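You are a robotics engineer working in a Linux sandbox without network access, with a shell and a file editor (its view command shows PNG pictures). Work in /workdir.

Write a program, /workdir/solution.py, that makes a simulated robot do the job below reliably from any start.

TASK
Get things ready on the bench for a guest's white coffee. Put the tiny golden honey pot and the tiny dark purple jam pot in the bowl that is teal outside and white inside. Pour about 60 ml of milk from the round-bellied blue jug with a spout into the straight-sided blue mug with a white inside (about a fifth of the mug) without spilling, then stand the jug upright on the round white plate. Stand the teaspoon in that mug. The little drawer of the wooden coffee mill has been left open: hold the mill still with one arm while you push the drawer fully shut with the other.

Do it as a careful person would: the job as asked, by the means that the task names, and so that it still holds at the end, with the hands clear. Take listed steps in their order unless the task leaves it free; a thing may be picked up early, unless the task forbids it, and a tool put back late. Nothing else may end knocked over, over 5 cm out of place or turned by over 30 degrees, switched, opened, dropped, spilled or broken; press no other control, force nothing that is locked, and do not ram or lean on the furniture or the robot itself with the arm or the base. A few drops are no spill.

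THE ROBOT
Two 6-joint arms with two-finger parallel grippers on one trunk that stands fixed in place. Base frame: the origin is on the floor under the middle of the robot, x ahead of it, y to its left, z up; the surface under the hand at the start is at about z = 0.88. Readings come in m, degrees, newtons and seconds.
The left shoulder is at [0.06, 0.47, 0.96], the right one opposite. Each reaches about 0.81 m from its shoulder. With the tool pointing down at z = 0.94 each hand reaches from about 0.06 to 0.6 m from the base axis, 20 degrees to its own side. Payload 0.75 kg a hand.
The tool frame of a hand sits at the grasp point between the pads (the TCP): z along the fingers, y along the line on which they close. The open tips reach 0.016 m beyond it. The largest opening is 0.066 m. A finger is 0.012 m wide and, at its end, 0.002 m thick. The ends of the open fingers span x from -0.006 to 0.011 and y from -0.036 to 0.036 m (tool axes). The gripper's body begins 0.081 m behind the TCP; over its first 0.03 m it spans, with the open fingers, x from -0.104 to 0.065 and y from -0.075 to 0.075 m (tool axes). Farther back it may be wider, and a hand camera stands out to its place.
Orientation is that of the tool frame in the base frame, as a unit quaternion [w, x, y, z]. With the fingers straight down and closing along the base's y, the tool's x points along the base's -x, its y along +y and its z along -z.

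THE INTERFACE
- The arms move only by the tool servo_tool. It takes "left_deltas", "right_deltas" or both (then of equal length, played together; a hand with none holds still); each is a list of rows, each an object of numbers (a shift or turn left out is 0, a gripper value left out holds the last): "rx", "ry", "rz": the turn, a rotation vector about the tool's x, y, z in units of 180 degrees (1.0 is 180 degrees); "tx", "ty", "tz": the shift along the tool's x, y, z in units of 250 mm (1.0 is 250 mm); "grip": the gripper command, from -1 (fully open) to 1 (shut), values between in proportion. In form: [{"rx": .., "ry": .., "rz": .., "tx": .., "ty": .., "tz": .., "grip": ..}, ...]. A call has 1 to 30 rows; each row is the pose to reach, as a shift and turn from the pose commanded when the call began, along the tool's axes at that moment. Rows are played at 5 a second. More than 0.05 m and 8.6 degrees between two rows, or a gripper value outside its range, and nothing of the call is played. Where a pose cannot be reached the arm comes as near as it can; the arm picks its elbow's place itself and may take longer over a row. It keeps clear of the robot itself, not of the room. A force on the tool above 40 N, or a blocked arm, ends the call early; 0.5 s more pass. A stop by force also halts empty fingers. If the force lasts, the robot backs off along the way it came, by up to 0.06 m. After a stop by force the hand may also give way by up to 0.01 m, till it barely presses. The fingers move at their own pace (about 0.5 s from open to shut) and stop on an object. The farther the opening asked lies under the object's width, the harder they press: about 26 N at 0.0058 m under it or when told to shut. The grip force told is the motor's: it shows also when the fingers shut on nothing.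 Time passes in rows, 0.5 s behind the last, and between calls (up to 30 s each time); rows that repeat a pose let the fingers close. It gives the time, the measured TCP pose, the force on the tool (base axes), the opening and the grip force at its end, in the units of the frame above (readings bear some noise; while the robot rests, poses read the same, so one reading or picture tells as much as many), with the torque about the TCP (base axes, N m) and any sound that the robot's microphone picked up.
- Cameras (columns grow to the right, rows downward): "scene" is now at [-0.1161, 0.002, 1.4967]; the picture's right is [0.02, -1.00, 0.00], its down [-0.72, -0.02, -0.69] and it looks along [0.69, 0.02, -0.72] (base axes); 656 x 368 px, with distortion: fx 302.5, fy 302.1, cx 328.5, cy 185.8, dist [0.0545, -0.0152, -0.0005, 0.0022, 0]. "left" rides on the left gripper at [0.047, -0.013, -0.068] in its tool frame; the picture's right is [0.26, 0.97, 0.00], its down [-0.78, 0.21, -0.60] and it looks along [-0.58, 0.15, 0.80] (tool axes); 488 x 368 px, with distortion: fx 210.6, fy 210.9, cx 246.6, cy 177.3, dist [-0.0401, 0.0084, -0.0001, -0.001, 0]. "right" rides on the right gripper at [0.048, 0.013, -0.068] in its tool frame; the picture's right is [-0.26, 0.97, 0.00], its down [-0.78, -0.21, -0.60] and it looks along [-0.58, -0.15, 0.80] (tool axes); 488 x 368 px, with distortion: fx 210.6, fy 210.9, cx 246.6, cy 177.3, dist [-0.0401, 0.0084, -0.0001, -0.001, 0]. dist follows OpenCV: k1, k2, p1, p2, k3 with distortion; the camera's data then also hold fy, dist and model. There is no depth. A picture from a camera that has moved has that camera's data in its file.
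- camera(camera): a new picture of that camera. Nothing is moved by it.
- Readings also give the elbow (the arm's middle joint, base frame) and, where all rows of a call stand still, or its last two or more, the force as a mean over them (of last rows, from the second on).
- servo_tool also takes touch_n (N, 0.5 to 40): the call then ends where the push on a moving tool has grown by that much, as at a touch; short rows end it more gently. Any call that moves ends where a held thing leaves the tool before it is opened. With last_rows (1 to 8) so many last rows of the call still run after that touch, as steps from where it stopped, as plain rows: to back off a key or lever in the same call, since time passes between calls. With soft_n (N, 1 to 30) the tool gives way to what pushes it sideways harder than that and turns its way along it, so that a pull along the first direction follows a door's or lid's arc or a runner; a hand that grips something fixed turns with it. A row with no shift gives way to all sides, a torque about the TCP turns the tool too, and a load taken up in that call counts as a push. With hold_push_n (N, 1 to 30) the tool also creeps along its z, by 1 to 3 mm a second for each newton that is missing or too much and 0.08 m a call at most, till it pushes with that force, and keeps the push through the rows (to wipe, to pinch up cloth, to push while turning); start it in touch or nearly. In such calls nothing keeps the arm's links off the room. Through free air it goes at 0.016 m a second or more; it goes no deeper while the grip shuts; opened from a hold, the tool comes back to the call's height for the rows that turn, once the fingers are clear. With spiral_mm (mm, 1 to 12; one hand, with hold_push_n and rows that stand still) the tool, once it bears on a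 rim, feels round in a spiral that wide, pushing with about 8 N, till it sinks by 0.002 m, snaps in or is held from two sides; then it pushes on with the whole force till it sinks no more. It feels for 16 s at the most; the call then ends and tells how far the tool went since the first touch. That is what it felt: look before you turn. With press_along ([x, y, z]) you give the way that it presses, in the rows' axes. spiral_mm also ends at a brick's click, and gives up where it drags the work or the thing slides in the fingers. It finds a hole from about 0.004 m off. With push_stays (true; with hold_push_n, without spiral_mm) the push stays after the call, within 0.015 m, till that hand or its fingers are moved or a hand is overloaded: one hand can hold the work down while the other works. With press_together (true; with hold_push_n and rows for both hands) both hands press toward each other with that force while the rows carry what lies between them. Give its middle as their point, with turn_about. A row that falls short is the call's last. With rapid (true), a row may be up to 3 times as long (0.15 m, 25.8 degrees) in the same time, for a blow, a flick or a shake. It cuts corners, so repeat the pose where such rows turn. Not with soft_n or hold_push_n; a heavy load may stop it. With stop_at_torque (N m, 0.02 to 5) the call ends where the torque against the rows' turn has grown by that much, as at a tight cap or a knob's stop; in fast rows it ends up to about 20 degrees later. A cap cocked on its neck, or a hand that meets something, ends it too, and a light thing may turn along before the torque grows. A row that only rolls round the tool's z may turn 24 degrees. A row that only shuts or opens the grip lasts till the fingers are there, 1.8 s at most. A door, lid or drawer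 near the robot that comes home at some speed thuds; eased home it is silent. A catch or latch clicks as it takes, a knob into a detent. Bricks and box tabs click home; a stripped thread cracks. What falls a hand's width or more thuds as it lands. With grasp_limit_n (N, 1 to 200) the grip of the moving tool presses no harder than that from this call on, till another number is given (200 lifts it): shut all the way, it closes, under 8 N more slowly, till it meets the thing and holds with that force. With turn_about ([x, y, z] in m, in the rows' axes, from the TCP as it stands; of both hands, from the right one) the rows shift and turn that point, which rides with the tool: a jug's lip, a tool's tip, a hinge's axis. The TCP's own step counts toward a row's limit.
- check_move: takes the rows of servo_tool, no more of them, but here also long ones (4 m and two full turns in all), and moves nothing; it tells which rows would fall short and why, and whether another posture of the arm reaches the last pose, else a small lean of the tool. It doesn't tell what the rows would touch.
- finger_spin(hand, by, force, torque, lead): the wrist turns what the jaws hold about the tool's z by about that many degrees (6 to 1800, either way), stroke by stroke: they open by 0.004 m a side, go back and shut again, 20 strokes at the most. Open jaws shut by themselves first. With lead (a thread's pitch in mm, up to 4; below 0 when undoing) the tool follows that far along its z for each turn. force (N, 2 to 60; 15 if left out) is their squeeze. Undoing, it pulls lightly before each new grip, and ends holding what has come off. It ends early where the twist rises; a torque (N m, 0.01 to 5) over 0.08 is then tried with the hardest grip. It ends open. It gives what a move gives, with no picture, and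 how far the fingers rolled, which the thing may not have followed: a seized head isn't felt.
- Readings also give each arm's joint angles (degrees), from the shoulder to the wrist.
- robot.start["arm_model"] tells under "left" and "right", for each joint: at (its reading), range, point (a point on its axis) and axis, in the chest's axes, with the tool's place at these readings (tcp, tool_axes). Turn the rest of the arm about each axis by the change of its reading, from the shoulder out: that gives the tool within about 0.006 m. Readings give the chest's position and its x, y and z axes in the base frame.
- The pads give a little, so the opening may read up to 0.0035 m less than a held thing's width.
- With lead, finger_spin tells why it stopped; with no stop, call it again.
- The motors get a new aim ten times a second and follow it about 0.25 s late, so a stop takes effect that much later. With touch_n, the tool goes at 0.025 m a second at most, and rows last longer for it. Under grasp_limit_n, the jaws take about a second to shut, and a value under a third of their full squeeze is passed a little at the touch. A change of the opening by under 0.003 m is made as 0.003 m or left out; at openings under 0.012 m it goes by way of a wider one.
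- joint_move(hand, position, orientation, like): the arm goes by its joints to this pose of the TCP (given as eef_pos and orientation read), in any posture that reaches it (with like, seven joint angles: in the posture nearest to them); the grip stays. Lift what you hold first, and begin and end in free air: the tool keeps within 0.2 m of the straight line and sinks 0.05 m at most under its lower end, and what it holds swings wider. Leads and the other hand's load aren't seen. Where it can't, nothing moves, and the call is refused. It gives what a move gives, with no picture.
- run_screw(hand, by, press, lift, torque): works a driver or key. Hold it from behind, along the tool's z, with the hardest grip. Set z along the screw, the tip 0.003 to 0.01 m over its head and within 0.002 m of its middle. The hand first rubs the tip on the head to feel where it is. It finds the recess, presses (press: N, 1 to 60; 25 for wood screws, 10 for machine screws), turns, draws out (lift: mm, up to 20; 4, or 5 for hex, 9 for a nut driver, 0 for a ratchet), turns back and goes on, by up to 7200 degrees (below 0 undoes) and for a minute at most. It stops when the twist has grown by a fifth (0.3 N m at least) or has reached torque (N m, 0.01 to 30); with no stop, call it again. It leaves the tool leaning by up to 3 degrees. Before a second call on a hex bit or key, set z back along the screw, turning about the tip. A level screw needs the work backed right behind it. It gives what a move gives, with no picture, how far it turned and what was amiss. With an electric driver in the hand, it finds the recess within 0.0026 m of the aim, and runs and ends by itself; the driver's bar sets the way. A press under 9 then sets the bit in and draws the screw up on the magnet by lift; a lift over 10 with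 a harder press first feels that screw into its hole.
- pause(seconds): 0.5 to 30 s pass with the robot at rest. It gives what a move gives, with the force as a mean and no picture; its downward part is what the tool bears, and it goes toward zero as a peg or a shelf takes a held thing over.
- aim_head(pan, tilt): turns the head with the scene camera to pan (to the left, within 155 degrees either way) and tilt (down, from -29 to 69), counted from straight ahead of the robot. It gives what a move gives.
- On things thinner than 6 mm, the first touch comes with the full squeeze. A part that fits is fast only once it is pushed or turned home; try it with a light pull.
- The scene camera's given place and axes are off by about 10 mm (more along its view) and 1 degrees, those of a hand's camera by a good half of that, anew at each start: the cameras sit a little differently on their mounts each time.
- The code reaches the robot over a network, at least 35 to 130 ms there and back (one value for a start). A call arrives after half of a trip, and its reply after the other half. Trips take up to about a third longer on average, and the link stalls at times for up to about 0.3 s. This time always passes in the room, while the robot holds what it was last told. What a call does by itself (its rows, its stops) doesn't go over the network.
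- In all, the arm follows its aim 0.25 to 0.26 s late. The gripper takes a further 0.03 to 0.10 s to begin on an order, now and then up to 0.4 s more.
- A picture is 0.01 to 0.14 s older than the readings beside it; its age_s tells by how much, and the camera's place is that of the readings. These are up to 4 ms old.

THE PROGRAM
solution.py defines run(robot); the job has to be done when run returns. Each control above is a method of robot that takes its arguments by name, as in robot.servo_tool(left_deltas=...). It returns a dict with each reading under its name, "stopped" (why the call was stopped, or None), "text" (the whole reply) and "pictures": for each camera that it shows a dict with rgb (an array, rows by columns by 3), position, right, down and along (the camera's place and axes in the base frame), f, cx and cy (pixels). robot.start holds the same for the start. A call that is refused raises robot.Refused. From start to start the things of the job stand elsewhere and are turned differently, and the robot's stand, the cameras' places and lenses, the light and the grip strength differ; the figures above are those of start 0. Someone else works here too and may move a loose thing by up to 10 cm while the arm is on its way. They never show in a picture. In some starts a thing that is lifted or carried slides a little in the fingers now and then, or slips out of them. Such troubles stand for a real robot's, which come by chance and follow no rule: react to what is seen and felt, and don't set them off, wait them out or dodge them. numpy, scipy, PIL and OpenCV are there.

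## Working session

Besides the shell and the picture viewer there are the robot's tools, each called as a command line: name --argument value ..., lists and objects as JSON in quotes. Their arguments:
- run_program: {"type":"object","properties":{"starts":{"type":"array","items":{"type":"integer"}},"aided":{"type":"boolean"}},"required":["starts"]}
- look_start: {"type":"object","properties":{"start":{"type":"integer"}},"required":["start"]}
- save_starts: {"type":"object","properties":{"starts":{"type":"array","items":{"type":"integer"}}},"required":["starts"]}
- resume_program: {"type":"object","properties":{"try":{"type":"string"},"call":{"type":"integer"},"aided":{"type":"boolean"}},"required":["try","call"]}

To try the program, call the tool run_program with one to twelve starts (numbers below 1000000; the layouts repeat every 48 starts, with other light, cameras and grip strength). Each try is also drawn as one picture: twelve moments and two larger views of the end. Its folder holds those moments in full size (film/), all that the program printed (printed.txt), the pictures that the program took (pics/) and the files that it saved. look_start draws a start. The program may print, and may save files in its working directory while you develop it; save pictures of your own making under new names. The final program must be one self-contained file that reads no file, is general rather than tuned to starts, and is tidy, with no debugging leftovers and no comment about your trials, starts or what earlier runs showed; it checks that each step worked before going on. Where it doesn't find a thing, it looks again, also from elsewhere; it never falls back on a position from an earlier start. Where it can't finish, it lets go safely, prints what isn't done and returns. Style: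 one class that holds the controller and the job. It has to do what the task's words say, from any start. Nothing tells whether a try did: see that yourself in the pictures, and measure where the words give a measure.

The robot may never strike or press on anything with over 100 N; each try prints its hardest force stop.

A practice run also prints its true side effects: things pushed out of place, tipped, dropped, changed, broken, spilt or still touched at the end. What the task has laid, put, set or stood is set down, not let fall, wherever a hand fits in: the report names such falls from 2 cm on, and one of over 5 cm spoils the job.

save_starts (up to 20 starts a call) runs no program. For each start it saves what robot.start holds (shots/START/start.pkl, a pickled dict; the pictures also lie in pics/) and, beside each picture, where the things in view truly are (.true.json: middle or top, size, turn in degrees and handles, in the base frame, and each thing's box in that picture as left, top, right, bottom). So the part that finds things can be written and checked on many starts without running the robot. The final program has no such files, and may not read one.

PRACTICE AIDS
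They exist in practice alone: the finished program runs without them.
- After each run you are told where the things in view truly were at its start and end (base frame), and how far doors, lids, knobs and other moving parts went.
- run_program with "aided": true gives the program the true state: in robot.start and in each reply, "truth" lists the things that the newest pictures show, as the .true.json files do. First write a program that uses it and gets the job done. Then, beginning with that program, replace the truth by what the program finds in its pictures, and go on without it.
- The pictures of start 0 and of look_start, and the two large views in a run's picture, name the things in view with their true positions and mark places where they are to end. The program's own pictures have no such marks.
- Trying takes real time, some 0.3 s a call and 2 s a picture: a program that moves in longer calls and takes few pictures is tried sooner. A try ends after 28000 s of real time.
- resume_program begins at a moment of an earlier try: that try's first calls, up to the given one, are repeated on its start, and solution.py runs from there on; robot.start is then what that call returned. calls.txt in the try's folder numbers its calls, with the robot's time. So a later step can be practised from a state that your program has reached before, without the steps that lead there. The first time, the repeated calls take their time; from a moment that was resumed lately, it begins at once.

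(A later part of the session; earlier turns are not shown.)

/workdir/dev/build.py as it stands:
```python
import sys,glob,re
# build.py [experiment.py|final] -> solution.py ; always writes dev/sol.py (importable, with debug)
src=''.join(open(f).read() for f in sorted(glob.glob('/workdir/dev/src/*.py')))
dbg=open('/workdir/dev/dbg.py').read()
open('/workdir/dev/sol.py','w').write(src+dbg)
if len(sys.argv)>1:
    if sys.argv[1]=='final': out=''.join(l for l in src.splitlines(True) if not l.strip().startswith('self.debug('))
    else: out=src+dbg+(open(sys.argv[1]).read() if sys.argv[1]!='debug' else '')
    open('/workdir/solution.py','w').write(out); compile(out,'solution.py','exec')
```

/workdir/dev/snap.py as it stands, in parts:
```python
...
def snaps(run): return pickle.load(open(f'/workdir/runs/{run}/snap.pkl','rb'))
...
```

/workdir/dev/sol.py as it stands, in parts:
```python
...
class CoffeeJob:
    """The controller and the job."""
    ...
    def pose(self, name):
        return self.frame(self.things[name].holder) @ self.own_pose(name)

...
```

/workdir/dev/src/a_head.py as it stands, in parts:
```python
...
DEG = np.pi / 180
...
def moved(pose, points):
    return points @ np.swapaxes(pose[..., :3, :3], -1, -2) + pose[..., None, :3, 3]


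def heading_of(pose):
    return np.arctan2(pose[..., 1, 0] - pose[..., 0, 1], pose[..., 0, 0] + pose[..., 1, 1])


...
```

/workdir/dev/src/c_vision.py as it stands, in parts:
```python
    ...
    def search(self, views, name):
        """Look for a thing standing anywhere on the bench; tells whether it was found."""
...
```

```bash
cd /workdir; grep -H "TROUBLE" runs/04[3-9]*/log.txt runs/05*/log.txt | cut -c1-150
```

```text
runs/043_start201/log.txt: t=211.6 TROUBLE the mill is not where it was
runs/043_start203/log.txt: t=214.5 TROUBLE the mill is not where it was
runs/043_start215/log.txt: t=34.1 TROUBLE the jam is not where it was
runs/043_start216/log.txt: t=13.7 TROUBLE the honey is not where it was
runs/043_start217/log.txt: t=12.2 TROUBLE the honey is not where it was
runs/043_start217/log.txt: t=172.1 TROUBLE the left arm was stopped in row 7 (left hand): the held thing left the tool
runs/043_start219/log.txt: t=33.8 TROUBLE the jam is not where it was
runs/044_start222/log.txt: t=13.0 TROUBLE the honey is not where it was
runs/044_start223/log.txt: t=12.9 TROUBLE the honey is not where it was
runs/044_start225/log.txt: t=90.5 TROUBLE the jug has swung down in the fingers
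runs/044_start225/log.txt: t=95.5 TROUBLE no hand has room to move the jug
runs/044_start225/log.txt: t=95.5 TROUBLE no hand has room to move the jug
runs/044_start225/log.txt: t=95.5 TROUBLE no hand has room to move the jug
runs/044_start225/log.txt: t=95.5 TROUBLE no hand has room to move the jug
runs/044_start225/log.txt: t=95.5 TROUBLE no hand has room to move the jug
runs/044_start225/log.txt: t=95.5 TROUBLE no hand has room to move the jug
runs/044_start225/log.txt: t=95.5 TROUBLE no hand has room to move the jug
runs/044_start225/log.txt: t=95.5 TROUBLE no hand has room to move the jug
runs/044_start225/log.txt: t=95.5 TROUBLE no hand has room to move the spoon
runs/044_start225/log.txt: t=95.5 TROUBLE no hand has room to move the spoon
runs/044_start225/log.txt: t=95.5 TROUBLE no hand has room to move the spoon
runs/044_start225/log.txt: t=95.5 TROUBLE no hand has room to move the spoon
runs/044_start230/log.txt: t=12.3 TROUBLE the honey is not where it was
runs/044_start230/log.txt: t=68.7 TROUBLE the handles of the jug and the drawer are hooked into each other
runs/044_start230/log.txt: t=68.7 TROUBLE the handles of the jug and the drawer are hooked into each other
runs/044_start230/log.txt: t=68.7 TROUBLE the handles of the jug and the drawer are hooked into each other
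runs/044_start230/log.txt: t=68.7 TROUBLE the handles of the jug and the drawer are hooked into each other
runs/044_start230/log.txt: t=68.7 TROUBLE the handles of the jug and the drawer are hooked into each other
runs/044_start230/log.txt: t=68.7 TROUBLE the handles of the jug and the drawer are hooked into each other
runs/044_start230/log.txt: t=68.7 TROUBLE the handles of the jug and the drawer are hooked into each other
runs/044_start230/log.txt: t=68.7 TROUBLE the handles of the jug and the drawer are hooked into each other
runs/044_start230/log.txt: t=121.5 TROUBLE the handles of the jug and the drawer are hooked into each other
runs/044_start230/log.txt: t=121.5 TROUBLE the handles of the jug and the drawer are hooked into each other
runs/044_start230/log.txt: t=121.5 TROUBLE the handles of the jug and the drawer are hooked into each other
runs/044_start230/log.txt: t=121.5 TROUBLE the handles of the jug and the drawer are hooked into each other
runs/044_start233/log.txt: t=39.3 TROUBLE the jam is not where it was
runs/048_start138/log.txt: t=13.2 TROUBLE the honey is not where it was
runs/048_start138/log.txt: t=82.9 TROUBLE the jug has slid in the fingers
runs/048_start138/log.txt: t=82.9 TROUBLE the right arm has no free way
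runs/048_start138/log.txt: t=82.9 TROUBLE the right arm has no free way
runs/048_start138/log.txt: t=119.5 TROUBLE the right arm was stopped in row 1 (right hand): the force on the tool passed its limit at 40 N (the readin
runs/048_start138/log.txt: t=123.8 TROUBLE the right arm was stopped in row 6 (right hand): the force on the tool passed its limit at 40 N (the readin
runs/048_start138/log.txt: t=128.2 TROUBLE the right arm was stopped in row 6 (right hand): the force on the tool passed its limit at 40 N (the readin
runs/048_start138/log.txt: t=132.7 TROUBLE the right arm was stopped in row 6 (right hand): the force on the tool passed its limit at 40 N (the readin
runs/048_start138/log.txt: t=137.3 TROUBLE the right arm was stopped in row 6 (right hand): the force on the tool passed its limit at 40 N (the readin
runs/048_start138/log.txt: t=141.6 TROUBLE the right arm was stopped in row 6 (right hand): the force on the tool passed its limit at 40 N (the readin
runs/048_start138/log.txt: t=146.0 TROUBLE the right arm was stopped in row 6 (right hand): the force on the tool passed its limit at 40 N (the readin
runs/048_start138/log.txt: t=150.3 TROUBLE the right arm was stopped in row 6 (right hand): the force on the tool passed its limit at 40 N (the readin
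runs/048_start138/log.txt: t=164.0 TROUBLE the right arm was stopped in row 3 (right hand): the force on the tool passed its limit at 40 N (the readin
runs/048_start138/log.txt: t=164.0 TROUBLE there is no room to set the jug down
runs/048_start138/log.txt: t=164.0 TROUBLE there is no room to set the jug down
runs/048_start138/log.txt: t=164.0 TROUBLE there is no room to set the jug down
runs/048_start138/log.txt: t=164.0 TROUBLE there is no room to set the jug down
runs/048_start138/log.txt: t=164.0 TROUBLE there is no room to set the jug down
runs/048_start138/log.txt: t=164.0 TROUBLE there is no room to set the jug down
runs/048_start138/log.txt: t=164.0 TROUBLE there is no room to set the jug down
runs/048_start138/log.txt: t=164.0 TROUBLE there is no room to set the jug down
runs/048_start138/log.txt: t=166.9 TROUBLE the right arm has no free way
runs/048_start138/log.txt: t=166.9 TROUBLE there is no room to set the jug down
runs/048_start138/log.txt: t=166.9 TROUBLE there is no room to set the jug down
runs/048_start138/log.txt: t=166.9 TROUBLE there is no room to set the jug down
runs/048_start138/log.txt: t=166.9 TROUBLE there is no room to set the jug down
runs/048_start138/log.txt: t=166.9 TROUBLE there is no room to set the jug down
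runs/048_start138/log.txt: t=166.9 TROUBLE there is no room to set the jug down
runs/048_start138/log.txt: t=166.9 TROUBLE there is no room to set the jug down
runs/048_start138/log.txt: t=166.9 TROUBLE there is no room to set the jug down
runs/048_start138/log.txt: t=190.6 TROUBLE the jug has slid in the fingers
runs/048_start138/log.txt: t=190.6 TROUBLE there is no room to set the jug down
runs/048_start138/log.txt: t=190.6 TROUBLE there is no room to set the jug down
runs/048_start138/log.txt: t=190.6 TROUBLE there is no room to set the jug down
runs/048_start138/log.txt: t=190.6 TROUBLE there is no room to set the jug down
runs/048_start138/log.txt: t=190.6 TROUBLE there is no room to set the jug down
runs/048_start138/log.txt: t=190.6 TROUBLE there is no room to set the jug down
runs/048_start138/log.txt: t=190.6 TROUBLE there is no room to set the jug down
runs/048_start138/log.txt: t=190.6 TROUBLE there is no room to set the jug down
runs/048_start215/log.txt: t=191.5 TROUBLE the spoon is not where it was
runs/048_start215/log.txt: t=206.5 TROUBLE the spoon is not where it was
runs/048_start225/log.txt: t=36.0 TROUBLE the jam is not where it was
runs/048_start235/log.txt: t=192.0 TROUBLE the left arm was stopped in row 12 (left hand): the held thing left the tool
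runs/048_start235/log.txt: t=211.1 TROUBLE the spoon is not where it was
runs/048_start235/log.txt: t=236.8 TROUBLE the spoon is not between the fingers
runs/048_start235/log.txt: t=257.0 TROUBLE the spoon is not where it was
runs/048_start235/log.txt: t=293.1 TROUBLE the spoon is not between the fingers
runs/048_start235/log.txt: t=317.0 TROUBLE the spoon is not where it was
runs/048_start235/log.txt: t=345.8 TROUBLE the spoon is not between the fingers
runs/048_start237/log.txt: t=184.6 TROUBLE the mill is not where it was
runs/049_start138/log.txt: t=91.3 TROUBLE there is no room to set the jug down
runs/049_start138/log.txt: t=91.3 TROUBLE there is no room to set the jug down
runs/049_start138/log.txt: t=91.3 TROUBLE there is no room to set the jug down
runs/050_start225/log.txt: t=77.3 TROUBLE the jug has slid in the fingers
runs/051_start240/log.txt: t=99.9 TROUBLE the jug has slid in the fingers
runs/051_start240/log.txt: t=106.3 TROUBLE the jug has slid in the fingers
runs/051_start242/log.txt: t=40.4 TROUBLE the jam is not where it was
runs/051_start244/log.txt: t=14.7 TROUBLE the honey is not where it was
runs/051_start245/log.txt: t=172.9 TROUBLE the jug has slid in the fingers
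runs/051_start245/log.txt: t=204.4 TROUBLE the jug has slid in the fingers
runs/051_start245/log.txt: t=253.1 TROUBLE the jug has slid in the fingers
runs/051_start245/log.txt: t=267.7 TROUBLE the jug has slid in the fingers
runs/051_start245/log.txt: t=267.7 TROUBLE there is no room to set the jug down
runs/051_start245/log.txt: t=295.1 TROUBLE no hand has room to move the spoon
runs/051_start245/log.txt: t=295.1 TROUBLE no hand has room to move the spoon
runs/051_start245/log.txt: t=295.1 TROUBLE no hand has room to move the spoon
runs/051_start245/log.txt: t=295.1 TROUBLE no hand has room to move the spoon
runs/051_start246/log.txt: t=244.3 TROUBLE the spoon is not where it was
runs/051_start247/log.txt: t=67.2 TROUBLE the handles of the jug and the drawer are hooked into each other
runs/051_start247/log.txt: t=67.2 TROUBLE the handles of the jug and the drawer are hooked into each other
runs/051_start247/log.txt: t=67.2 TROUBLE the handles of the jug and the drawer are hooked into each other
runs/051_start247/log.txt: t=67.2 TROUBLE the handles of the jug and the drawer are hooked into each other
runs/051_start247/log.txt: t=67.2 TROUBLE the handles of the jug and the drawer are hooked into each other
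runs/051_start247/log.txt: t=67.2 TROUBLE the handles of the jug and the drawer are hooked into each other
runs/051_start247/log.txt: t=67.2 TROUBLE the handles of the jug and the drawer are hooked into each other
runs/051_start247/log.txt: t=67.2 TROUBLE the handles of the jug and the drawer are hooked into each other
runs/051_start247/log.txt: t=118.1 TROUBLE the handles of the jug and the drawer are hooked into each other
runs/051_start247/log.txt: t=118.1 TROUBLE the handles of the jug and the drawer are hooked into each other
runs/051_start247/log.txt: t=118.1 TROUBLE the handles of the jug and the drawer are hooked into each other
runs/051_start247/log.txt: t=118.1 TROUBLE the handles of the jug and the drawer are hooked into each other
runs/051_start249/log.txt: t=17.6 TROUBLE the honey is not where it was
runs/052_start250/log.txt: t=144.1 TROUBLE the jug has slid in the fingers
runs/052_start250/log.txt: t=149.5 TROUBLE there is no room to set the jug down
runs/052_start250/log.txt: t=149.5 TROUBLE there is no room to set the jug down
runs/052_start250/log.txt: t=149.5 TROUBLE there is no room to set the jug down
runs/052_start250/log.txt: t=149.5 TROUBLE there is no room to set the jug down
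runs/052_start250/log.txt: t=149.5 TROUBLE there is no room to set the jug down
runs/052_start257/log.txt: t=31.3 TROUBLE the jam is not where it was
runs/053_start262/log.txt: t=34.2 TROUBLE the jam is not where it was
runs/053_start265/log.txt: t=100.2 TROUBLE the jug has slid in the fingers
runs/053_start267/log.txt: t=283.2 TROUBLE the mill is not where it was
runs/053_start268/log.txt: t=67.8 TROUBLE the right arm was stopped in row 3 (right hand): the force on the tool passed its limit at 40 N (the reading
runs/053_start268/log.txt: t=88.2 TROUBLE the right arm was stopped in row 1 (right hand): the force on the tool passed its limit at 43 N (the reading
runs/053_start270/log.txt: t=227.5 TROUBLE the mill is not where it was
```

View /workdir/runs/053_start268/film.png

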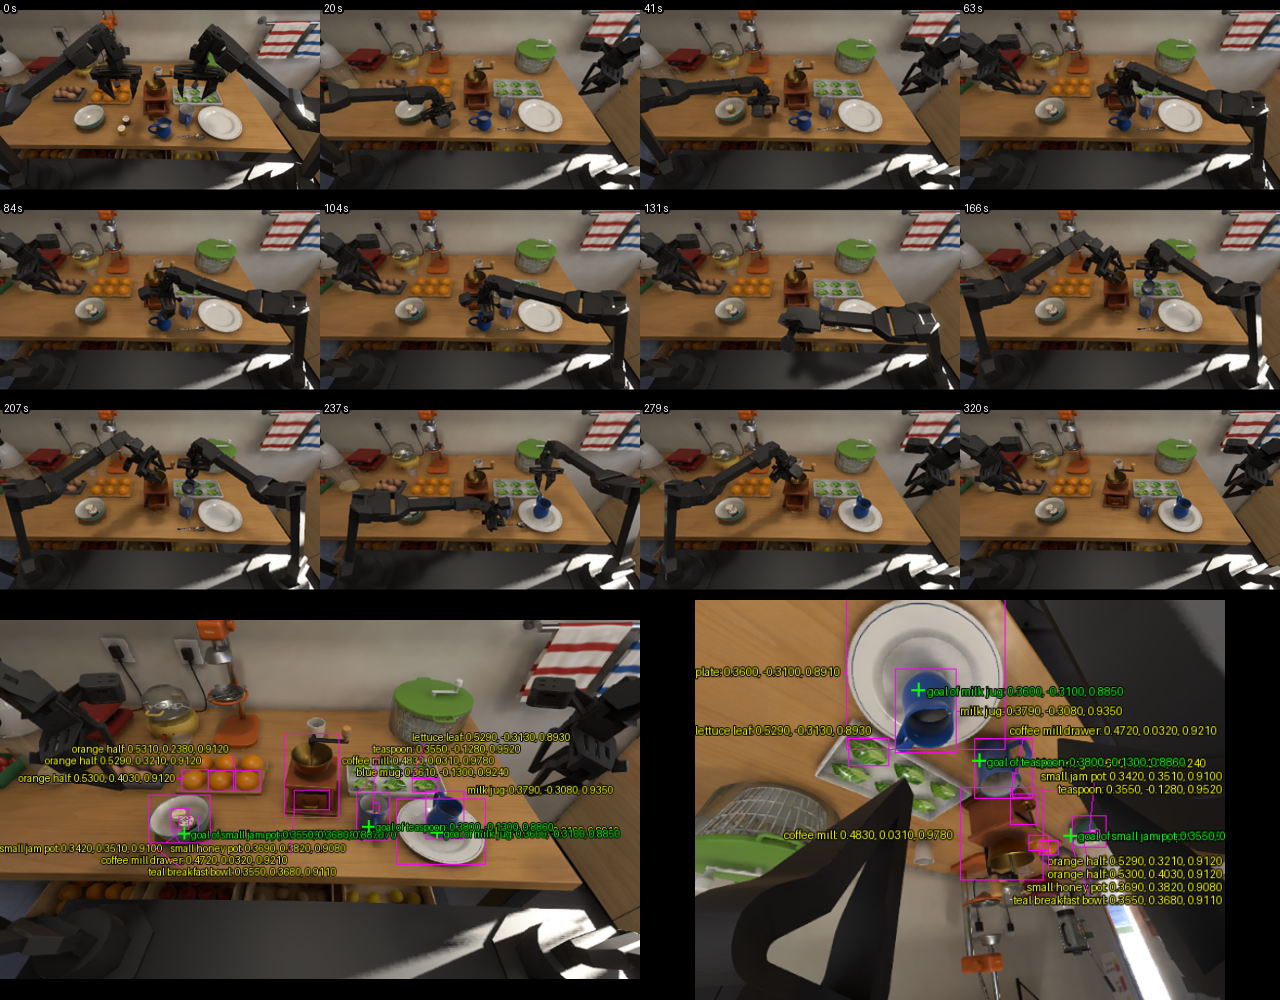

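```bash
cd /workdir/dev; cat t_mill.py; python3 t_mill.py 053_start268 053_start263 053_start272 053_start266 2>&1 | cut -c1-200 | head -60; grep -A60 "mill plan" ../runs/053_start268/log.txt | grep -v "^  *spot" | cut -c1-170 | head -70
```

```text
from snap import *
for run in sys.argv[1:]:
    S=snaps(run); L=open(f'/workdir/runs/{run}/log.txt').read().splitlines()
    k=[i for i,l in enumerate(L) if 'mill plan' in l]
    if not k: continue
    t0=float(L[k[0]].split()[0][2:]); J=CoffeeJob(Record(start=S[0]['now'])); out=[]; m0=None
    tg=[float(l.split()[0][2:]) for l in L if 'gripped mill' in l][0]; last=None
    for s,s2 in zip(S,S[1:]):
        if s['now']['time']>t0 and s['now']['time']!=s2['now']['time'] or s is S[-2]:
            J.state=s2['state']; J.things['mill'].pose=s2['things']['mill'][0]; m=J.pose('mill')
            if m0 is None: m0=m
            d=np.linalg.inv(m0)@m; out.append(('G' if s['now']['time']==tg else '')+s['camera'][0]+f"{d[0,3]*1e3:.0f},{d[1,3]*1e3:.0f}/{heading_of(d)/DEG:.0f}")
    print(run[-3:],L[k[0]].split('plan')[1][:60],'\n    ',' '.join(out))
268  0.0284 left [[0.207, 0.207, -0.956], [-0.036, -0.04, 0.168] 
     l0,-0/-0 l-0,-1/0 l-0,-1/0 Gl-0,-1/0 r1,-8/-7 r2,-9/-8 l3,-9/-8 l3,-8/-6 l2,-8/-6 l2,-9/-7 l2,-9/-7 l2,-9/-7 l2,-9/-7 l2,-9/-7 l2,-9/-7 l1,-9/-7 l1,-8/-7
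263  0.0185 left [[0.469, -0.306, -0.828], [-0.046, -0.027, 0.16 
     l-0,-0/-0 l0,-0/-0 l0,-0/-0 Gl-0,-0/-0 r-3,-3/1 l-1,-2/0 l0,-5/-2 l-0,-2/-1 l-0,-1/-1 l-0,-1/-1 l-1,-1/-1 l1,-2/-2 l1,-2/-2 l1,-3/-2 l0,-1/-3 l1,1/-3 l1,2/-3
272  0.0257 left [[0.374, 0.417, -0.828], [-0.052, 0.014, 0.167] 
     l0,0/0 l-0,-0/-0 l-0,-0/-0 Gl-0,2/2 r4,-2/1 l2,0/2 l2,-0/2 l2,-0/3 l1,0/3 l1,0/3 l1,0/3 l1,0/3 l1,0/3 l0,1/3 l-2,2/5 l-3,2/4
266  0.0199 right [[-0.243, -0.908, -0.342], [0.061, 0.075, 0.10 
     r0,0/0 r0,1/0 r0,1/0 Gr0,0/0 l-0,2/1 r-1,2/-0 r-1,2/-0 r-1,2/-0 r-1,1/-0 r-1,1/-0 r-1,1/-0 r-1,1/-0 r-2,1/-0 r-2,2/-0 r-3,3/-0 r-4,5/-1 l-5,3/-0
 t=264.5 mill plan 0.0284 left [[0.207, 0.207, -0.956], [-0.036, -0.04, 0.168]] 0.0 [ 90.  50. 180.   0.]
      #225 servo l n=12 t=270.4 p=[0.4386, 0.0865, 1.1026] w=0.0339 g=0.0 F=[-19.4, 20.8, -15.3] q=[47, 33, 34, -4, 98, -82]  stops so far: 2, the hardest at 43 N
    settle left [ 1.7  3.2 -3.5] [[0.4, -0.1, -0.0, -0.2, -1.0, -0.0], [0.1, 0.5, 1.0, -0.4, -0.3, 0.3]]
  [104] t=270.4 cpu=24 left drawer:0.81 mill:0.66 mug:0.64 
      #227 servo l n=1 t=271.4 p=[0.4372, 0.0829, 1.1007] w=0.0339 g=0.1 F=[-18.5, 21.7, -16.8] q=[47, 34, 33, -3, 99, -83]  stops so far: 2, the hardest at 43 N
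    settle left [-0.3  0.4 -2.8] [[0.4, 0.4, -0.0, -0.2, -0.4, 0.1], [0.2, 0.5, 0.7, -0.8, -0.3, 0.3]]
      #228 servo l n=2 t=272.4 p=[0.4422, 0.0757, 1.0768] w=0.0339 g=0.0 F=[22.8, -22.4, 12.2] q=[47, 32, 41, -3, 92, -83]  stops so far: 2, the hardest at 43 N
      #229 servo l n=1 t=273.1 p=[0.4448, 0.0753, 1.0773] w=0.0339 g=0.1 F=[-10.6, 10.9, -5.0] q=[47, 32, 41, -4, 92, -82]  stops so far: 2, the hardest at 43 N
      #230 servo l n=1 t=273.9 p=[0.446, 0.0752, 1.0725] w=0.0339 g=0.1 F=[-19.1, 20.5, -14.4] q=[47, 34, 40, -4, 92, -83]  stops so far: 2, the hardest at 43 N
      #231 servo l n=1 t=274.7 p=[0.4447, 0.078, 1.0735] w=0.0339 g=0.0 F=[19.5, -23.3, 11.5] q=[47, 33, 40, -4, 92, -83]  stops so far: 2, the hardest at 43 N
    settle left [ 0.7  2.  -0.9] [[0.3, 0.8, 0.1, -0.2, 0.1, 0.4], [0.1, 0.2, -0.0, -0.4, -0.3, 0.0]]
  [105] t=274.7 cpu=24 left drawer:0.93 mill:0.73 mug:0.70 
      #233 servo l n=2 t=275.8 p=[0.4501, 0.0711, 1.0511] w=0.0339 g=0.1 F=[4.0, -4.7, 8.2] q=[47, 33, 45, -3, 87, -83]  stops so far: 2, the hardest at 43 N
      #234 servo l n=1 t=276.6 p=[0.4515, 0.0697, 1.0404] w=0.0339 g=0.1 F=[-7.9, 8.8, -3.2] q=[47, 34, 45, -3, 87, -82]  stops so far: 2, the hardest at 43 N
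      #235 servo l n=1 t=277.3 p=[0.4516, 0.0696, 1.0402] w=0.0339 g=0.1 F=[0.9, -1.0, -5.5] q=[47, 34, 45, -3, 87, -82]  stops so far: 2, the hardest at 43 N
      #236 servo l n=1 t=278.2 p=[0.4505, 0.0715, 1.046] w=0.0339 g=0.1 F=[20.0, -20.6, 8.9] q=[47, 32, 46, -4, 86, -82]  stops so far: 2, the hardest at 43 N
    settle left [-0.2  1.5  0.7] [[0.6, 1.2, -0.2, -0.3, 0.1, 0.5], [0.1, 0.3, -0.0, -0.6, 0.0, -0.0]]
  [106] t=278.2 cpu=24 left drawer:0.88 mill:0.68 mug:0.73 
    settle left [-0.4  1.5  1.2] [[0.6, 1.2, -0.2, -0.3, 0.1, 0.5], [0.1, 0.3, -0.0, -0.6, 0.0, -0.0]]
      #238 servo l n=1 t=279.3 p=[0.4498, 0.0712, 1.0474] w=0.0031 g=22.2 F=[11.0, -10.6, 0.6] q=[47, 32, 46, -4, 86, -82]  stops so far: 2, the hardest at 43 N
 t=279.3 gripped mill 0.0031 22.2
  [107] t=279.3 cpu=24 left  GONE mill
      #240 servo r n=20 t=284.1 p=[0.348, 0.0075, 0.9676] w=0.0 g=17.1 F=[-5.9, -20.1, -1.3] q=[74, 31, 75, -52, 66, -94]  stops so far: 2, the hardest at 43 N
    settle right [ 0.7 -0.5 -0.6] [[0.2, 0.0, -0.4, -0.5, 0.1, -0.3], [0.6, 0.0, 0.3, 0.0, -0.1, 0.1]]
  [108] t=284.1 cpu=24 right drawer:0.44 mill:0.92 GONE mug
      #242 servo r n=3 t=285.4 p=[0.3482, 0.0287, 0.9487] w=0.0 g=16.8 F=[-5.8, -24.0, -1.8] q=[75, 41, 62, -50, 75, -91]  stops so far: 2, the hardest at 43 N
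      #243 servo r n=1 t=286.2 p=[0.3493, 0.0284, 0.9495] w=0.0 g=15.9 F=[7.0, 22.0, -1.8] q=[75, 41, 62, -50, 75, -91]  stops so far: 2, the hardest at 43 N
    settle right [-0.3  1.7  0.1] [[0.2, 0.4, -1.2, 0.3, 0.5, -0.1], [0.6, 0.4, -0.3, 0.4, -0.1, 0.1]]
  [109] t=286.2 cpu=24 right drawer:0.74 mill:0.84 
      #245 servo r n=1 t=287.2 p=[0.3508, 0.0282, 0.953] w=0.0 g=16.0 F=[-6.0, -22.6, -1.4] q=[75, 41, 62, -51, 76, -91]  stops so far: 2, the hardest at 43 N
    settle right [0.9 0.7 0.4] [[0.2, 0.4, -1.2, 0.3, 0.2, -0.1], [0.6, 0.4, -0.3, -0.0, -0.1, -0.0]]
  [110] t=287.2 cpu=24 left drawer:0.67 mill:0.75 
      #247 servo r n=6 t=289.2 p=[0.3743, 0.0224, 0.9529] w=0.0 g=16.9 F=[-8.9, -21.6, -0.9] q=[72, 42, 60, -50, 75, -94]  stops so far: 2, the hardest at 43 N
  [111] t=289.2 cpu=24 left drawer:0.86 mill:0.71 
 t=289.2 pushed 0.045 given -0.0 held -0.0028 z 0.0619
      #249 servo r n=7 t=291.3 p=[0.389, 0.0223, 0.9472] w=0.0 g=16.4 F=[-8.9, -20.6, -0.7] q=[70, 42, 61, -50, 71, -95]  stops so far: 2, the hardest at 43 N
  [112] t=291.3 cpu=25 left drawer:0.87 mill:0.71 
 t=291.3 pushed 0.028 given 0.0 held -0.0005 z 0.0562
      #251 servo r n=8 t=293.6 p=[0.3967, 0.0221, 0.9548] w=0.0 g=16.5 F=[-9.4, -19.6, -0.4] q=[70, 42, 60, -50, 71, -97]  stops so far: 2, the hardest at 43 N
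  [113] t=293.6 cpu=25 left drawer:0.62 mill:0.72 
 t=293.6 pushed 0.019 given 0.0 held 0.0004 z 0.0644
      #253 servo r n=8 t=296.0 p=[0.4048, 0.0223, 0.9517] w=0.0 g=16.3 F=[-10.6, -19.9, 0.4] q=[69, 44, 57, -50, 72, -97]  stops so far: 2, the hardest at 43 N
  [114] t=296.0 cpu=25 left drawer:0.00 mill:0.75 
 t=296.0 pushed 0.012 given 0.0 held -0.0013 z 0.0603
      #255 servo r n=7 t=298.1 p=[0.4112, 0.0216, 0.9505] w=0.0 g=16.8 F=[-9.4, -20.6, -1.4] q=[68, 44, 57, -50, 71, -98]  stops so far: 2, the hardest at 43 N
  [115] t=298.1 cpu=25 left drawer:0.07 mill:0.77 
 t=298.1 pushed 0.006 given -0.0004 held -0.0022 z 0.0595
      #257 servo r n=3 t=299.5 p=[0.4136, 0.0198, 0.9495] w=0.0 g=16.3 F=[-7.2, -10.4, 1.7] q=[68, 44, 57, -50, 71, -98]  heard: thud stops so far: 2, the hardest at 43 N
  [116] t=299.5 cpu=25 left drawer:0.00 mill:0.77 
 t=299.5 pushed 0.002 given -0.0005 held -0.0011 z 0.0587
      #259 servo r n=3 t=300.8 p=[0.414, 0.022, 0.9501] w=0.0 g=16.5 F=[-9.7, -14.8, 0.1] q=[68, 44, 57, -50, 71, -98]  stops so far: 2, the hardest at 43 N
  [117] t=300.8 cpu=25 left drawer:0.00 mill:0.80 
 t=300.8 pushed -0.001 given -0.0005 held 0.0027 z 0.0593
      #261 servo r n=3 t=302.2 p=[0.4141, 0.0222, 0.9501] w=0.0 g=16.5 F=[-12.6, -19.5, -0.6] q=[68, 44, 56, -50, 71, -99]  stops so far: 2, the hardest at 43 N
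  [118] t=302.2 cpu=25 left drawer:0.00 mill:0.76 
 t=302.2 pushed -0.0035 given -0.0005 held 0.0051 z 0.0588
      #263 servo r n=6 t=304.1 p=[0.4142, 0.0237, 0.9507] w=0.0 g=16.2 F=[-14.9, -26.3, -1.5] q=[68, 44, 56, -50, 71, -99]  stops so far: 2, the hardest at 43 N
  [119] t=304.1 cpu=25 left drawer:0.18 mill:0.77 
 t=304.1 pushed -0.006 given -0.0003 held 0.0072 z 0.0595
      #265 servo r n=2 t=305.2 p=[0.4161, 0.0203, 0.9587] w=0.0 g=16.6 F=[0.7, 1.3, -7.2] q=[68, 44, 55, -50, 72, -100]  stops so far: 2, the hardest at 43 N
      #266 servo r n=2 t=306.2 p=[0.3977, 0.0209, 0.9628] w=0.0 g=16.5 F=[10.7, 28.2, -1.4] q=[70, 42, 57, -50, 74, -99]  stops so far: 2, the hardest at 43 N
```

```bash
cd /workdir/dev; cat > t_mill3.py <<'EOF'
from snap import *
import re
for run in sys.argv[1:]:
    try: S=snaps(run)
    except Exception as e: continue
    L=open(f'/workdir/runs/{run}/log.txt').read().splitlines()
    k=[i for i,l in enumerate(L) if 'mill plan' in l]
    G=[l for l in L if 'gripped mill' in l]
    if not k or not G: continue
    tg=float(G[-1].split()[0][2:])
    z,p=np.array(eval(re.search(r'\[\[.*\]\]',L[k[-1]]).group(0)))
    J=CoffeeJob(Record(start=S[0]['now'])); ms=[]; m0=None
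    for s,s2 in zip(S,S[1:]):
        if s2['things']['mill'][0] is None: continue
        J.state=s2['state']; J.things['mill'].pose=s2['things']['mill'][0]; m=J.pose('mill')
        if s['now']['time']<tg-0.06: m0=m
        elif s['now']['time']>tg+0.5: ms.append(m)
    out=[]
    for m in ms[1:3]:
        d=np.linalg.inv(m0)@m; q=moved(d,p[None])[0]-p; r=np.r_[p[:2],0]/np.hypot(*p[:2])
        out.append(f"rad {q@r*1e3:5.1f} tan {np.cross(r,q)[2]*1e3:5.1f} rot {heading_of(d)/DEG:4.1f}")
    print(run[-3:],'rim' if p[2]>0.13 else 'cor',f"slant {np.degrees(np.arcsin(-z@r)):4.0f} lean {np.degrees(np.arcsin(np.cross(r,z)[2])):4.0f} w={float(G[-1].split()[3])*1e3:.1f}",' | '.join(out))
EOF
python3 t_mill3.py $(cd ../runs; ls -d 051* 052* 053*) 2>&1 | sort -k2,2 -s
```

```text
239 cor slant   76 lean  -14 w=11.8 rad  -2.0 tan  -1.3 rot  0.4 | rad  -0.9 tan  -1.9 rot -1.1
262 cor slant   60 lean    1 w=17.7 rad  -0.2 tan  -4.3 rot -1.5 | rad  -0.5 tan  -0.1 rot  0.2
265 cor slant   70 lean    2 w=15.1 rad  -1.0 tan  -2.5 rot  0.0 | rad  -0.5 tan  -1.7 rot  0.1
266 cor slant   59 lean  -23 w=14.3 rad   0.1 tan   4.2 rot  0.9 | rad   0.1 tan   1.5 rot -0.1
270 cor slant   59 lean  -23 w=14.9 rad  -2.4 tan   0.1 rot  0.1 | rad  -1.4 tan  -0.2 rot  0.0
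238 rim slant   15 lean  -30 w=2.7 rad  -2.2 tan   2.0 rot  1.6 | rad  -1.8 tan   0.5 rot  2.3
240 rim slant   12 lean  -45 w=2.7 rad  -0.9 tan  -0.9 rot  0.0 | rad  -0.4 tan   0.2 rot  1.0
241 rim slant   15 lean   30 w=5.0 rad   1.7 tan   2.2 rot -2.4 | rad   3.1 tan  -0.1 rot -2.5
242 rim slant   15 lean   30 w=3.0 rad   0.2 tan   1.9 rot  3.8 | rad   0.6 tan   1.7 rot  3.4
243 rim slant   17 lean    1 w=3.0 rad   0.7 tan   2.3 rot  1.5 | rad   0.1 tan   0.8 rot  0.5
244 rim slant   12 lean  -45 w=6.4 rad  -7.8 tan   1.1 rot -1.1 | rad  -7.8 tan   1.1 rot -1.1
245 rim slant   15 lean  -30 w=3.0 rad  -2.5 tan  -2.1 rot  0.1 | rad  -1.2 tan  -0.1 rot  2.1
246 rim slant   15 lean  -30 w=3.1 rad  -0.9 tan  -1.8 rot  0.4 | rad  -1.1 tan  -0.5 rot  0.7
248 rim slant   14 lean   30 w=3.4 rad   0.5 tan  -0.2 rot  0.2 | rad   0.0 tan  -0.9 rot -0.8
249 rim slant   15 lean  -30 w=2.9 rad  -5.8 tan   0.8 rot  1.0 | rad  -3.5 tan   1.1 rot  1.2
250 rim slant   17 lean    1 w=2.9 rad   0.4 tan   3.7 rot  1.9 | rad   0.4 tan   3.7 rot  1.9
251 rim slant   17 lean    1 w=4.4 rad   1.8 tan   1.7 rot  3.4 | rad   1.7 tan   0.4 rot  3.8
252 rim slant   17 lean    1 w=3.5 rad   0.8 tan   1.3 rot -2.1 | rad   1.6 tan   0.3 rot -2.8
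253 rim slant   29 lean   13 w=5.0 rad   0.9 tan   2.5 rot  3.9 | rad   0.6 tan   0.5 rot  2.6
254 rim slant    4 lean   61 w=3.6 rad   0.8 tan  -4.1 rot -4.5 | rad   0.8 tan  -4.1 rot -4.5
255 rim slant   12 lean  -45 w=5.9 rad  -6.1 tan  -4.0 rot -2.1 | rad  -4.6 tan  -1.9 rot -1.0
256 rim slant   17 lean    1 w=3.8 rad  -0.1 tan  -0.5 rot -0.5 | rad   0.4 tan   0.1 rot  0.4
257 rim slant   15 lean   30 w=4.6 rad   0.6 tan  -2.0 rot -4.0 | rad   0.6 tan  -1.9 rot -4.0
258 rim slant   15 lean   30 w=5.1 rad   1.2 tan  -0.9 rot  0.1 | rad   0.1 tan  -0.5 rot  0.1
259 rim slant   16 lean   15 w=2.7 rad  -2.2 tan   2.4 rot  0.3 | rad   0.0 tan   0.3 rot -0.5
260 rim slant   17 lean    1 w=3.0 rad  -1.3 tan   0.4 rot  3.0 | rad   1.2 tan  -0.7 rot  3.5
261 rim slant   17 lean    1 w=4.6 rad  -0.4 tan   0.1 rot -0.9 | rad   0.9 tan   0.3 rot  0.5
263 rim slant   14 lean   30 w=6.7 rad   4.0 tan   2.2 rot  1.4 | rad   2.1 tan   1.6 rot  0.7
264 rim slant   17 lean    1 w=3.8 rad  -0.1 tan  -1.9 rot -2.2 | rad   0.9 tan  -0.8 rot -1.8
267 rim slant   12 lean  -45 w=5.3 rad  -1.2 tan   2.5 rot  6.5 | rad  -1.2 tan   2.5 rot  6.5
268 rim slant   17 lean    1 w=3.1 rad   4.0 tan  -0.6 rot -8.4 | rad   3.7 tan  -0.3 rot -8.4
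269 rim slant   15 lean   30 w=5.1 rad  -0.3 tan   1.8 rot -0.0 | rad  -0.1 tan   0.1 rot  0.3
271 rim slant   17 lean  -14 w=4.9 rad   0.5 tan   1.6 rot  0.7 | rad   1.2 tan   0.3 rot  0.9
272 rim slant   15 lean  -30 w=2.9 rad  -4.3 tan   2.0 rot  1.4 | rad  -2.2 tan   1.7 rot  2.7
273 rim slant   18 lean  -14 w=3.0 rad  -2.4 tan  -1.0 rot -2.3 | rad  -0.8 tan   0.2 rot -1.0
```

```bash
cd /workdir; ls -d runs/*start7 runs/*start38 runs/*start55 runs/*start86 runs/*start103 runs/*start134 runs/*start230 runs/*start247 2>/dev/null; cat dev/t_link.py; ls runs/051_start247 | head -80 | tr '\n' ' '; ls runs/051_start247/pics | tr '\n' ' '; grep -h TROUBLE runs/*start7/log.txt runs/*start38/log.txt runs/*start103/log.txt 2>/dev/null | cut -c1-200 | head -20
```

```text
runs/007_start38
runs/007_start55
runs/007_start7
runs/016_start103
runs/044_start230
runs/051_start247
from fake import *
def dense(P,closed=False):
    P=np.array(P,float)*MM
    if closed: P=np.r_[P,P[:1]]
    return np.concatenate([np.linspace(a,b,12,endpoint=False) for a,b in zip(P,P[1:])])
jh=[(26,0,87),(52,0,89),(68,0,79),(71.4,0,62),(59.4,0,41.5),(35.5,0,24)]; dh=[(-20,-60,48),(-20,-80,48),(-13,-88,48),(13,-88,48),(20,-80,48),(20,-60,48)]
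for i in range(48):
    T=truth(i); jug,mill=truepose('jug',T),truepose('mill',T)@shift(y=-.06)
    a,b=moved(jug,dense(jh,1)),moved(mill,dense(dh,1)); da,db=np.roll(a,-1,0)-a,np.roll(b,-1,0)-b; r=a[:,None]-b
    lk=(np.cross(da[:,None],db)*r).sum(-1)/np.linalg.norm(r,axis=-1)**3; 
    J,R=make(i,False); B=J.things['jug'].balls
    g=[(J.distance(moved(shift(z=z)@jug,B[:,:3]),['mill','drawer'],False)-B[:,3]).min()*1e3 for z in(0,.03)]
    if g[0]<12 or g[1]<12: print(i,'link',round(lk.sum()/4/np.pi,2),'handle dist',round(np.linalg.norm(r,axis=-1).min()*1e3),'gap',np.round(g))
calls.txt clutter.png film film.png log.txt ov_001_left.jpg ov_002_right.jpg ov_003_scene.jpg ov_004_scene.jpg ov_005_left.jpg ov_006_right.jpg ov_007_scene.jpg ov_008_left.jpg ov_009_right.jpg ov_010_scene.jpg ov_011_left.jpg ov_012_right.jpg ov_013_scene.jpg ov_014_left.jpg ov_015_right.jpg ov_016_left.jpg ov_017_left.jpg ov_018_left.jpg ov_019_left.jpg ov_020_left.jpg ov_021_left.jpg ov_022_left.jpg ov_023_scene.jpg ov_024_left.jpg ov_025_left.jpg ov_026_left.jpg ov_027_left.jpg ov_028_left.jpg ov_029_left.jpg ov_030_left.jpg ov_031_scene.jpg ov_032_scene.jpg ov_033_scene.jpg ov_034_left.jpg ov_035_right.jpg ov_036_scene.jpg ov_037_left.jpg ov_038_right.jpg ov_039_scene.jpg ov_040_left.jpg ov_041_right.jpg ov_042_scene.jpg ov_043_scene.jpg ov_044_left.jpg ov_045_right.jpg ov_046_scene.jpg ov_047_left.jpg ov_048_right.jpg ov_049_scene.jpg ov_050_left.jpg ov_051_right.jpg ov_052_scene.jpg ov_053_scene.jpg ov_054_left.jpg ov_055_right.jpg ov_056_scene.jpg ov_057_left.jpg ov_058_right.jpg ov_059_scene.jpg ov_060_left.jpg ov_061_right.jpg ov_062_scene.jpg ov_063_scene.jpg ov_064_left.jpg ov_065_right.jpg ov_066_scene.jpg ov_067_left.jpg ov_068_right.jpg ov_069_scene.jpg ov_070_left.jpg ov_071_right.jpg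 ov_072_scene.jpg ov_073_scene.jpg ov_074_left.jpg ov_075_right.jpg 000_left.json 000_left.png 000_right.json 000_right.png 000_scene.json 000_scene.png 004_scene.json 004_scene.png 005_left.json 005_left.png 006_right.json 006_right.png 009_left.json 009_left.png 014_left.json 014_left.png 018_left.json 018_left.png 021_left.json 021_left.png 024_left.json 024_left.png 026_left.json 026_left.png 032_left.json 032_left.png 033_scene.json 033_scene.png 035_left.json 035_left.png 041_left.json 041_left.png 046_left.json 046_left.png 049_left.json 049_left.png 052_left.json 052_left.png 054_left.json 054_left.png 060_left.json 060_left.png 061_scene.json 061_scene.png 064_scene.json 064_scene.png 065_left.json 065_left.png 066_right.json 066_right.png 067_scene.json 067_scene.png 068_left.json 068_left.png 069_right.json 069_right.png 070_scene.json 070_scene.png 071_left.json 071_left.png 072_right.json 072_right.png 073_scene.json 073_scene.png 074_left.json 074_left.png 075_right.json 075_right.png 076_scene.json 076_scene.png 077_left.json 077_left.png 078_right.json 078_right.png 079_scene.json 079_scene.png 080_left.json 080_left.png 081_right.json 081_right.png 082_scene.json 082_scene.png 083_left.json 083_left.png 084_right.json 084_right.png 085_scene.json 085_scene.png 086_left.json 086_left.png 087_right.json 087_right.png 090_right.json 090_right.png 093_right.json 093_right.png 096_right.json 096_right.png 100_right.json 100_right.png 103_right.json 103_right.png 107_right.json 107_right.png 116_right.json 116_right.png 120_scene.json 120_scene.png 121_left.json 121_left.png 122_right.json 122_right.png 123_scene.json 123_scene.png 124_left.json 124_left.png 125_right.json 125_right.png 126_scene.json 126_scene.png 127_left.json 127_left.png 128_right.json 128_right.png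 129_scene.json 129_scene.png 130_left.json 130_left.png 131_right.json 131_right.png  t=113.6 TROUBLE the right arm was stopped: stopped in row 9 (right hand): the force on the tool passed its limit at 40 N (the readings are from after the stop); the commanded pose is now the measured
 t=121.9 TROUBLE the right arm was stopped: stopped in row 10 (right hand): the force on the tool passed its limit at 40 N (the readings are from after the stop); the commanded pose is now the measure
 t=124.7 TROUBLE the right arm was stopped: stopped in row 7 (right hand): the force on the tool passed its limit at 40 N (the readings are from after the stop); the commanded pose is now the measured
 t=139.1 TROUBLE there is no room to pour
 t=140.6 TROUBLE there is no room to pour
 t=176.4 TROUBLE the right arm was stopped: stopped in row 3 (right hand): the force on the tool passed its limit at 40 N (the readings are from after the stop); the commanded pose is now the measured
 t=178.8 TROUBLE the right arm was stopped: stopped in row 5 (right hand): the force on the tool passed its limit at 40 N (the readings are from after the stop); the commanded pose is now the measured
 t=181.2 TROUBLE the right arm was stopped: stopped in row 5 (right hand): the force on the tool passed its limit at 40 N (the readings are from after the stop); the commanded pose is now the measured
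 t=183.4 TROUBLE the right arm was stopped: stopped in row 4 (right hand): the force on the tool passed its limit at 40 N (the readings are from after the stop); the commanded pose is now the measured
 t=185.6 TROUBLE the right arm was stopped: stopped in row 4 (right hand): the force on the tool passed its limit at 40 N (the readings are from after the stop); the commanded pose is now the measured
 t=188.4 TROUBLE the right arm was stopped: stopped in row 6 (right hand): the force on the tool passed its limit at 40 N (the readings are from after the stop); the commanded pose is now the measured
 t=190.7 TROUBLE the right arm was stopped: stopped in row 3 (right hand): the force on the tool passed its limit at 40 N (the readings are from after the stop); the commanded pose is now the measured
 t=193.9 TROUBLE the right arm was stopped: stopped in row 1 (right hand): the force on the tool passed its limit at 40 N (the readings are from after the stop); the commanded pose is now the measured
 t=217.8 TROUBLE the right arm was stopped: stopped in row 1 (right hand): the force on the tool passed its limit at 40 N (the readings are from after the stop); the commanded pose is now the measured
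 t=217.8 TROUBLE the right arm has no free way
 t=217.8 TROUBLE the right arm has no free way
 t=217.8 TROUBLE the right arm has no free way
 t=217.8 TROUBLE the right arm has no free way
 t=217.8 TROUBLE the right arm has no free way
 t=217.8 TROUBLE the right arm has no free way
```

```bash
cd /workdir/dev; cat m.py; python3 m.py v.png 3 1.0 ../runs/051_start247/pics/{009,014,032,035,041}_left.png ../runs/051_start247/pics/000_right.png; python3 t_link.py
```

```text
import sys,cv2,numpy as np
# usage: m.py out cols scale files...
out,cols,sc=sys.argv[1],int(sys.argv[2]),float(sys.argv[3])
ims=[]
for f in sys.argv[4:]:
    im=cv2.imread(f); im=cv2.resize(im,None,fx=sc,fy=sc,interpolation=cv2.INTER_CUBIC if sc>1 else cv2.INTER_AREA)
    cv2.putText(im,f.split('/')[-1][:-4],(4,14),0,0.5,(0,255,255),1); ims.append(im)
H=max(i.shape[0] for i in ims);W=max(i.shape[1] for i in ims)
ims=[np.pad(i,((0,H-i.shape[0]),(0,W-i.shape[1]),(0,0))) for i in ims]
while len(ims)%cols: ims.append(np.zeros_like(ims[0]))
cv2.imwrite(out,np.vstack([np.hstack(ims[r:r+cols]) for r in range(0,len(ims),cols)]))
5 link 0.0 handle dist 61 gap [5. 1.]
6 link -0.0 handle dist 38 gap [1. 3.]
7 link -0.99 handle dist 11 gap [-19.  -1.]
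12 link 0.0 handle dist 61 gap [5. 1.]
15 link 0.0 handle dist 31 gap [ 3. 10.]
18 link -0.0 handle dist 67 gap [5. 5.]
20 link 0.0 handle dist 61 gap [5. 1.]
21 link -0.0 handle dist 32 gap [-4. -1.]
24 link 0.0 handle dist 61 gap [5. 1.]
27 link 0.0 handle dist 61 gap [5. 1.]
29 link 0.0 handle dist 61 gap [5. 1.]
33 link 0.0 handle dist 75 gap [5. 7.]
36 link 0.0 handle dist 61 gap [5. 1.]
38 link -1.0 handle dist 11 gap [-19.  -1.]
39 link 0.0 handle dist 61 gap [5. 1.]
40 link 0.0 handle dist 61 gap [5. 1.]
41 link -0.0 handle dist 49 gap [ 9. 11.]
45 link -0.0 handle dist 51 gap [11. 13.]
46 link 0.0 handle dist 61 gap [5. 1.]
```

View /workdir/dev/v.png

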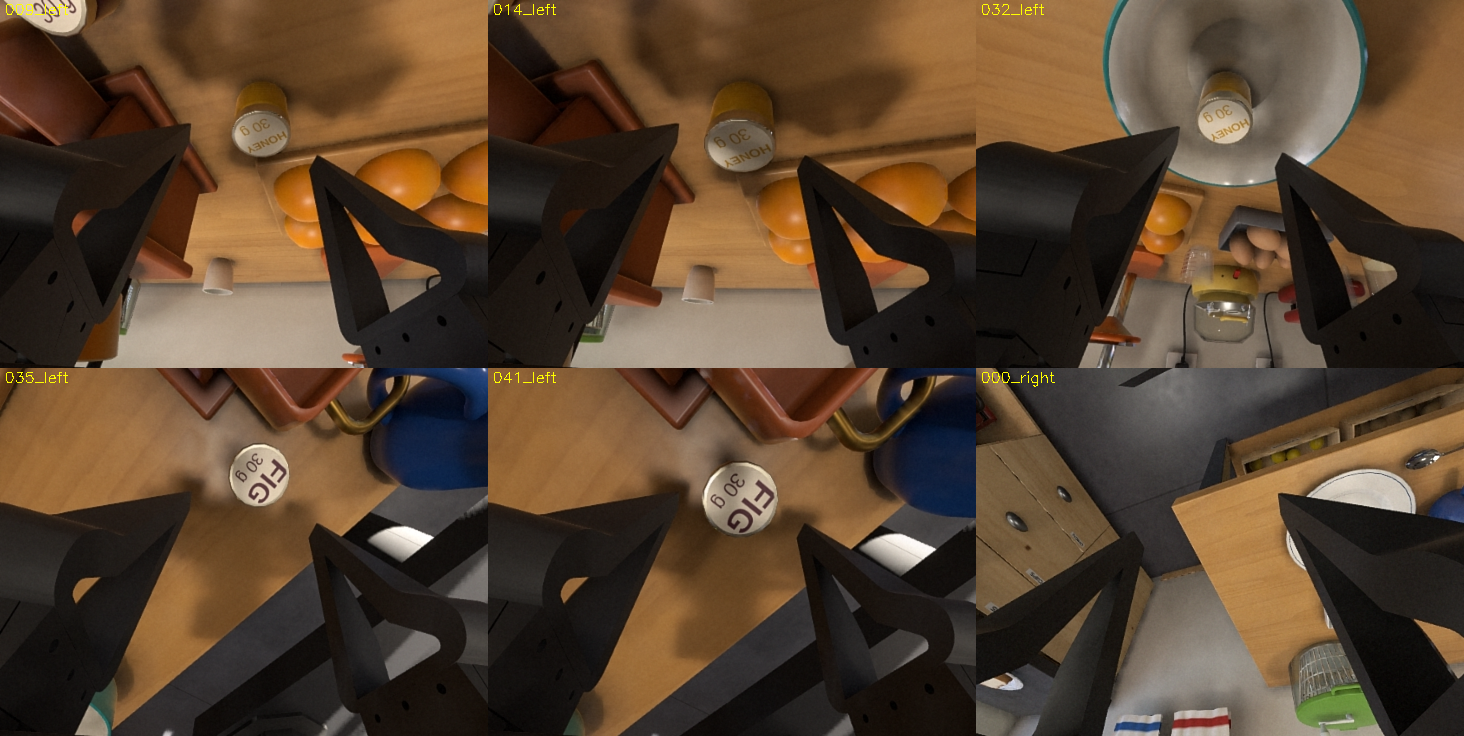

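```bash
cd /workdir/dev; python3 build.py final; cp ../solution.py final_054.py; grep -c debug ../solution.py; md5sum ../solution.py
```

```text
0
12f95421d4ebe3633bd426ff491b7db5  ../solution.py
```

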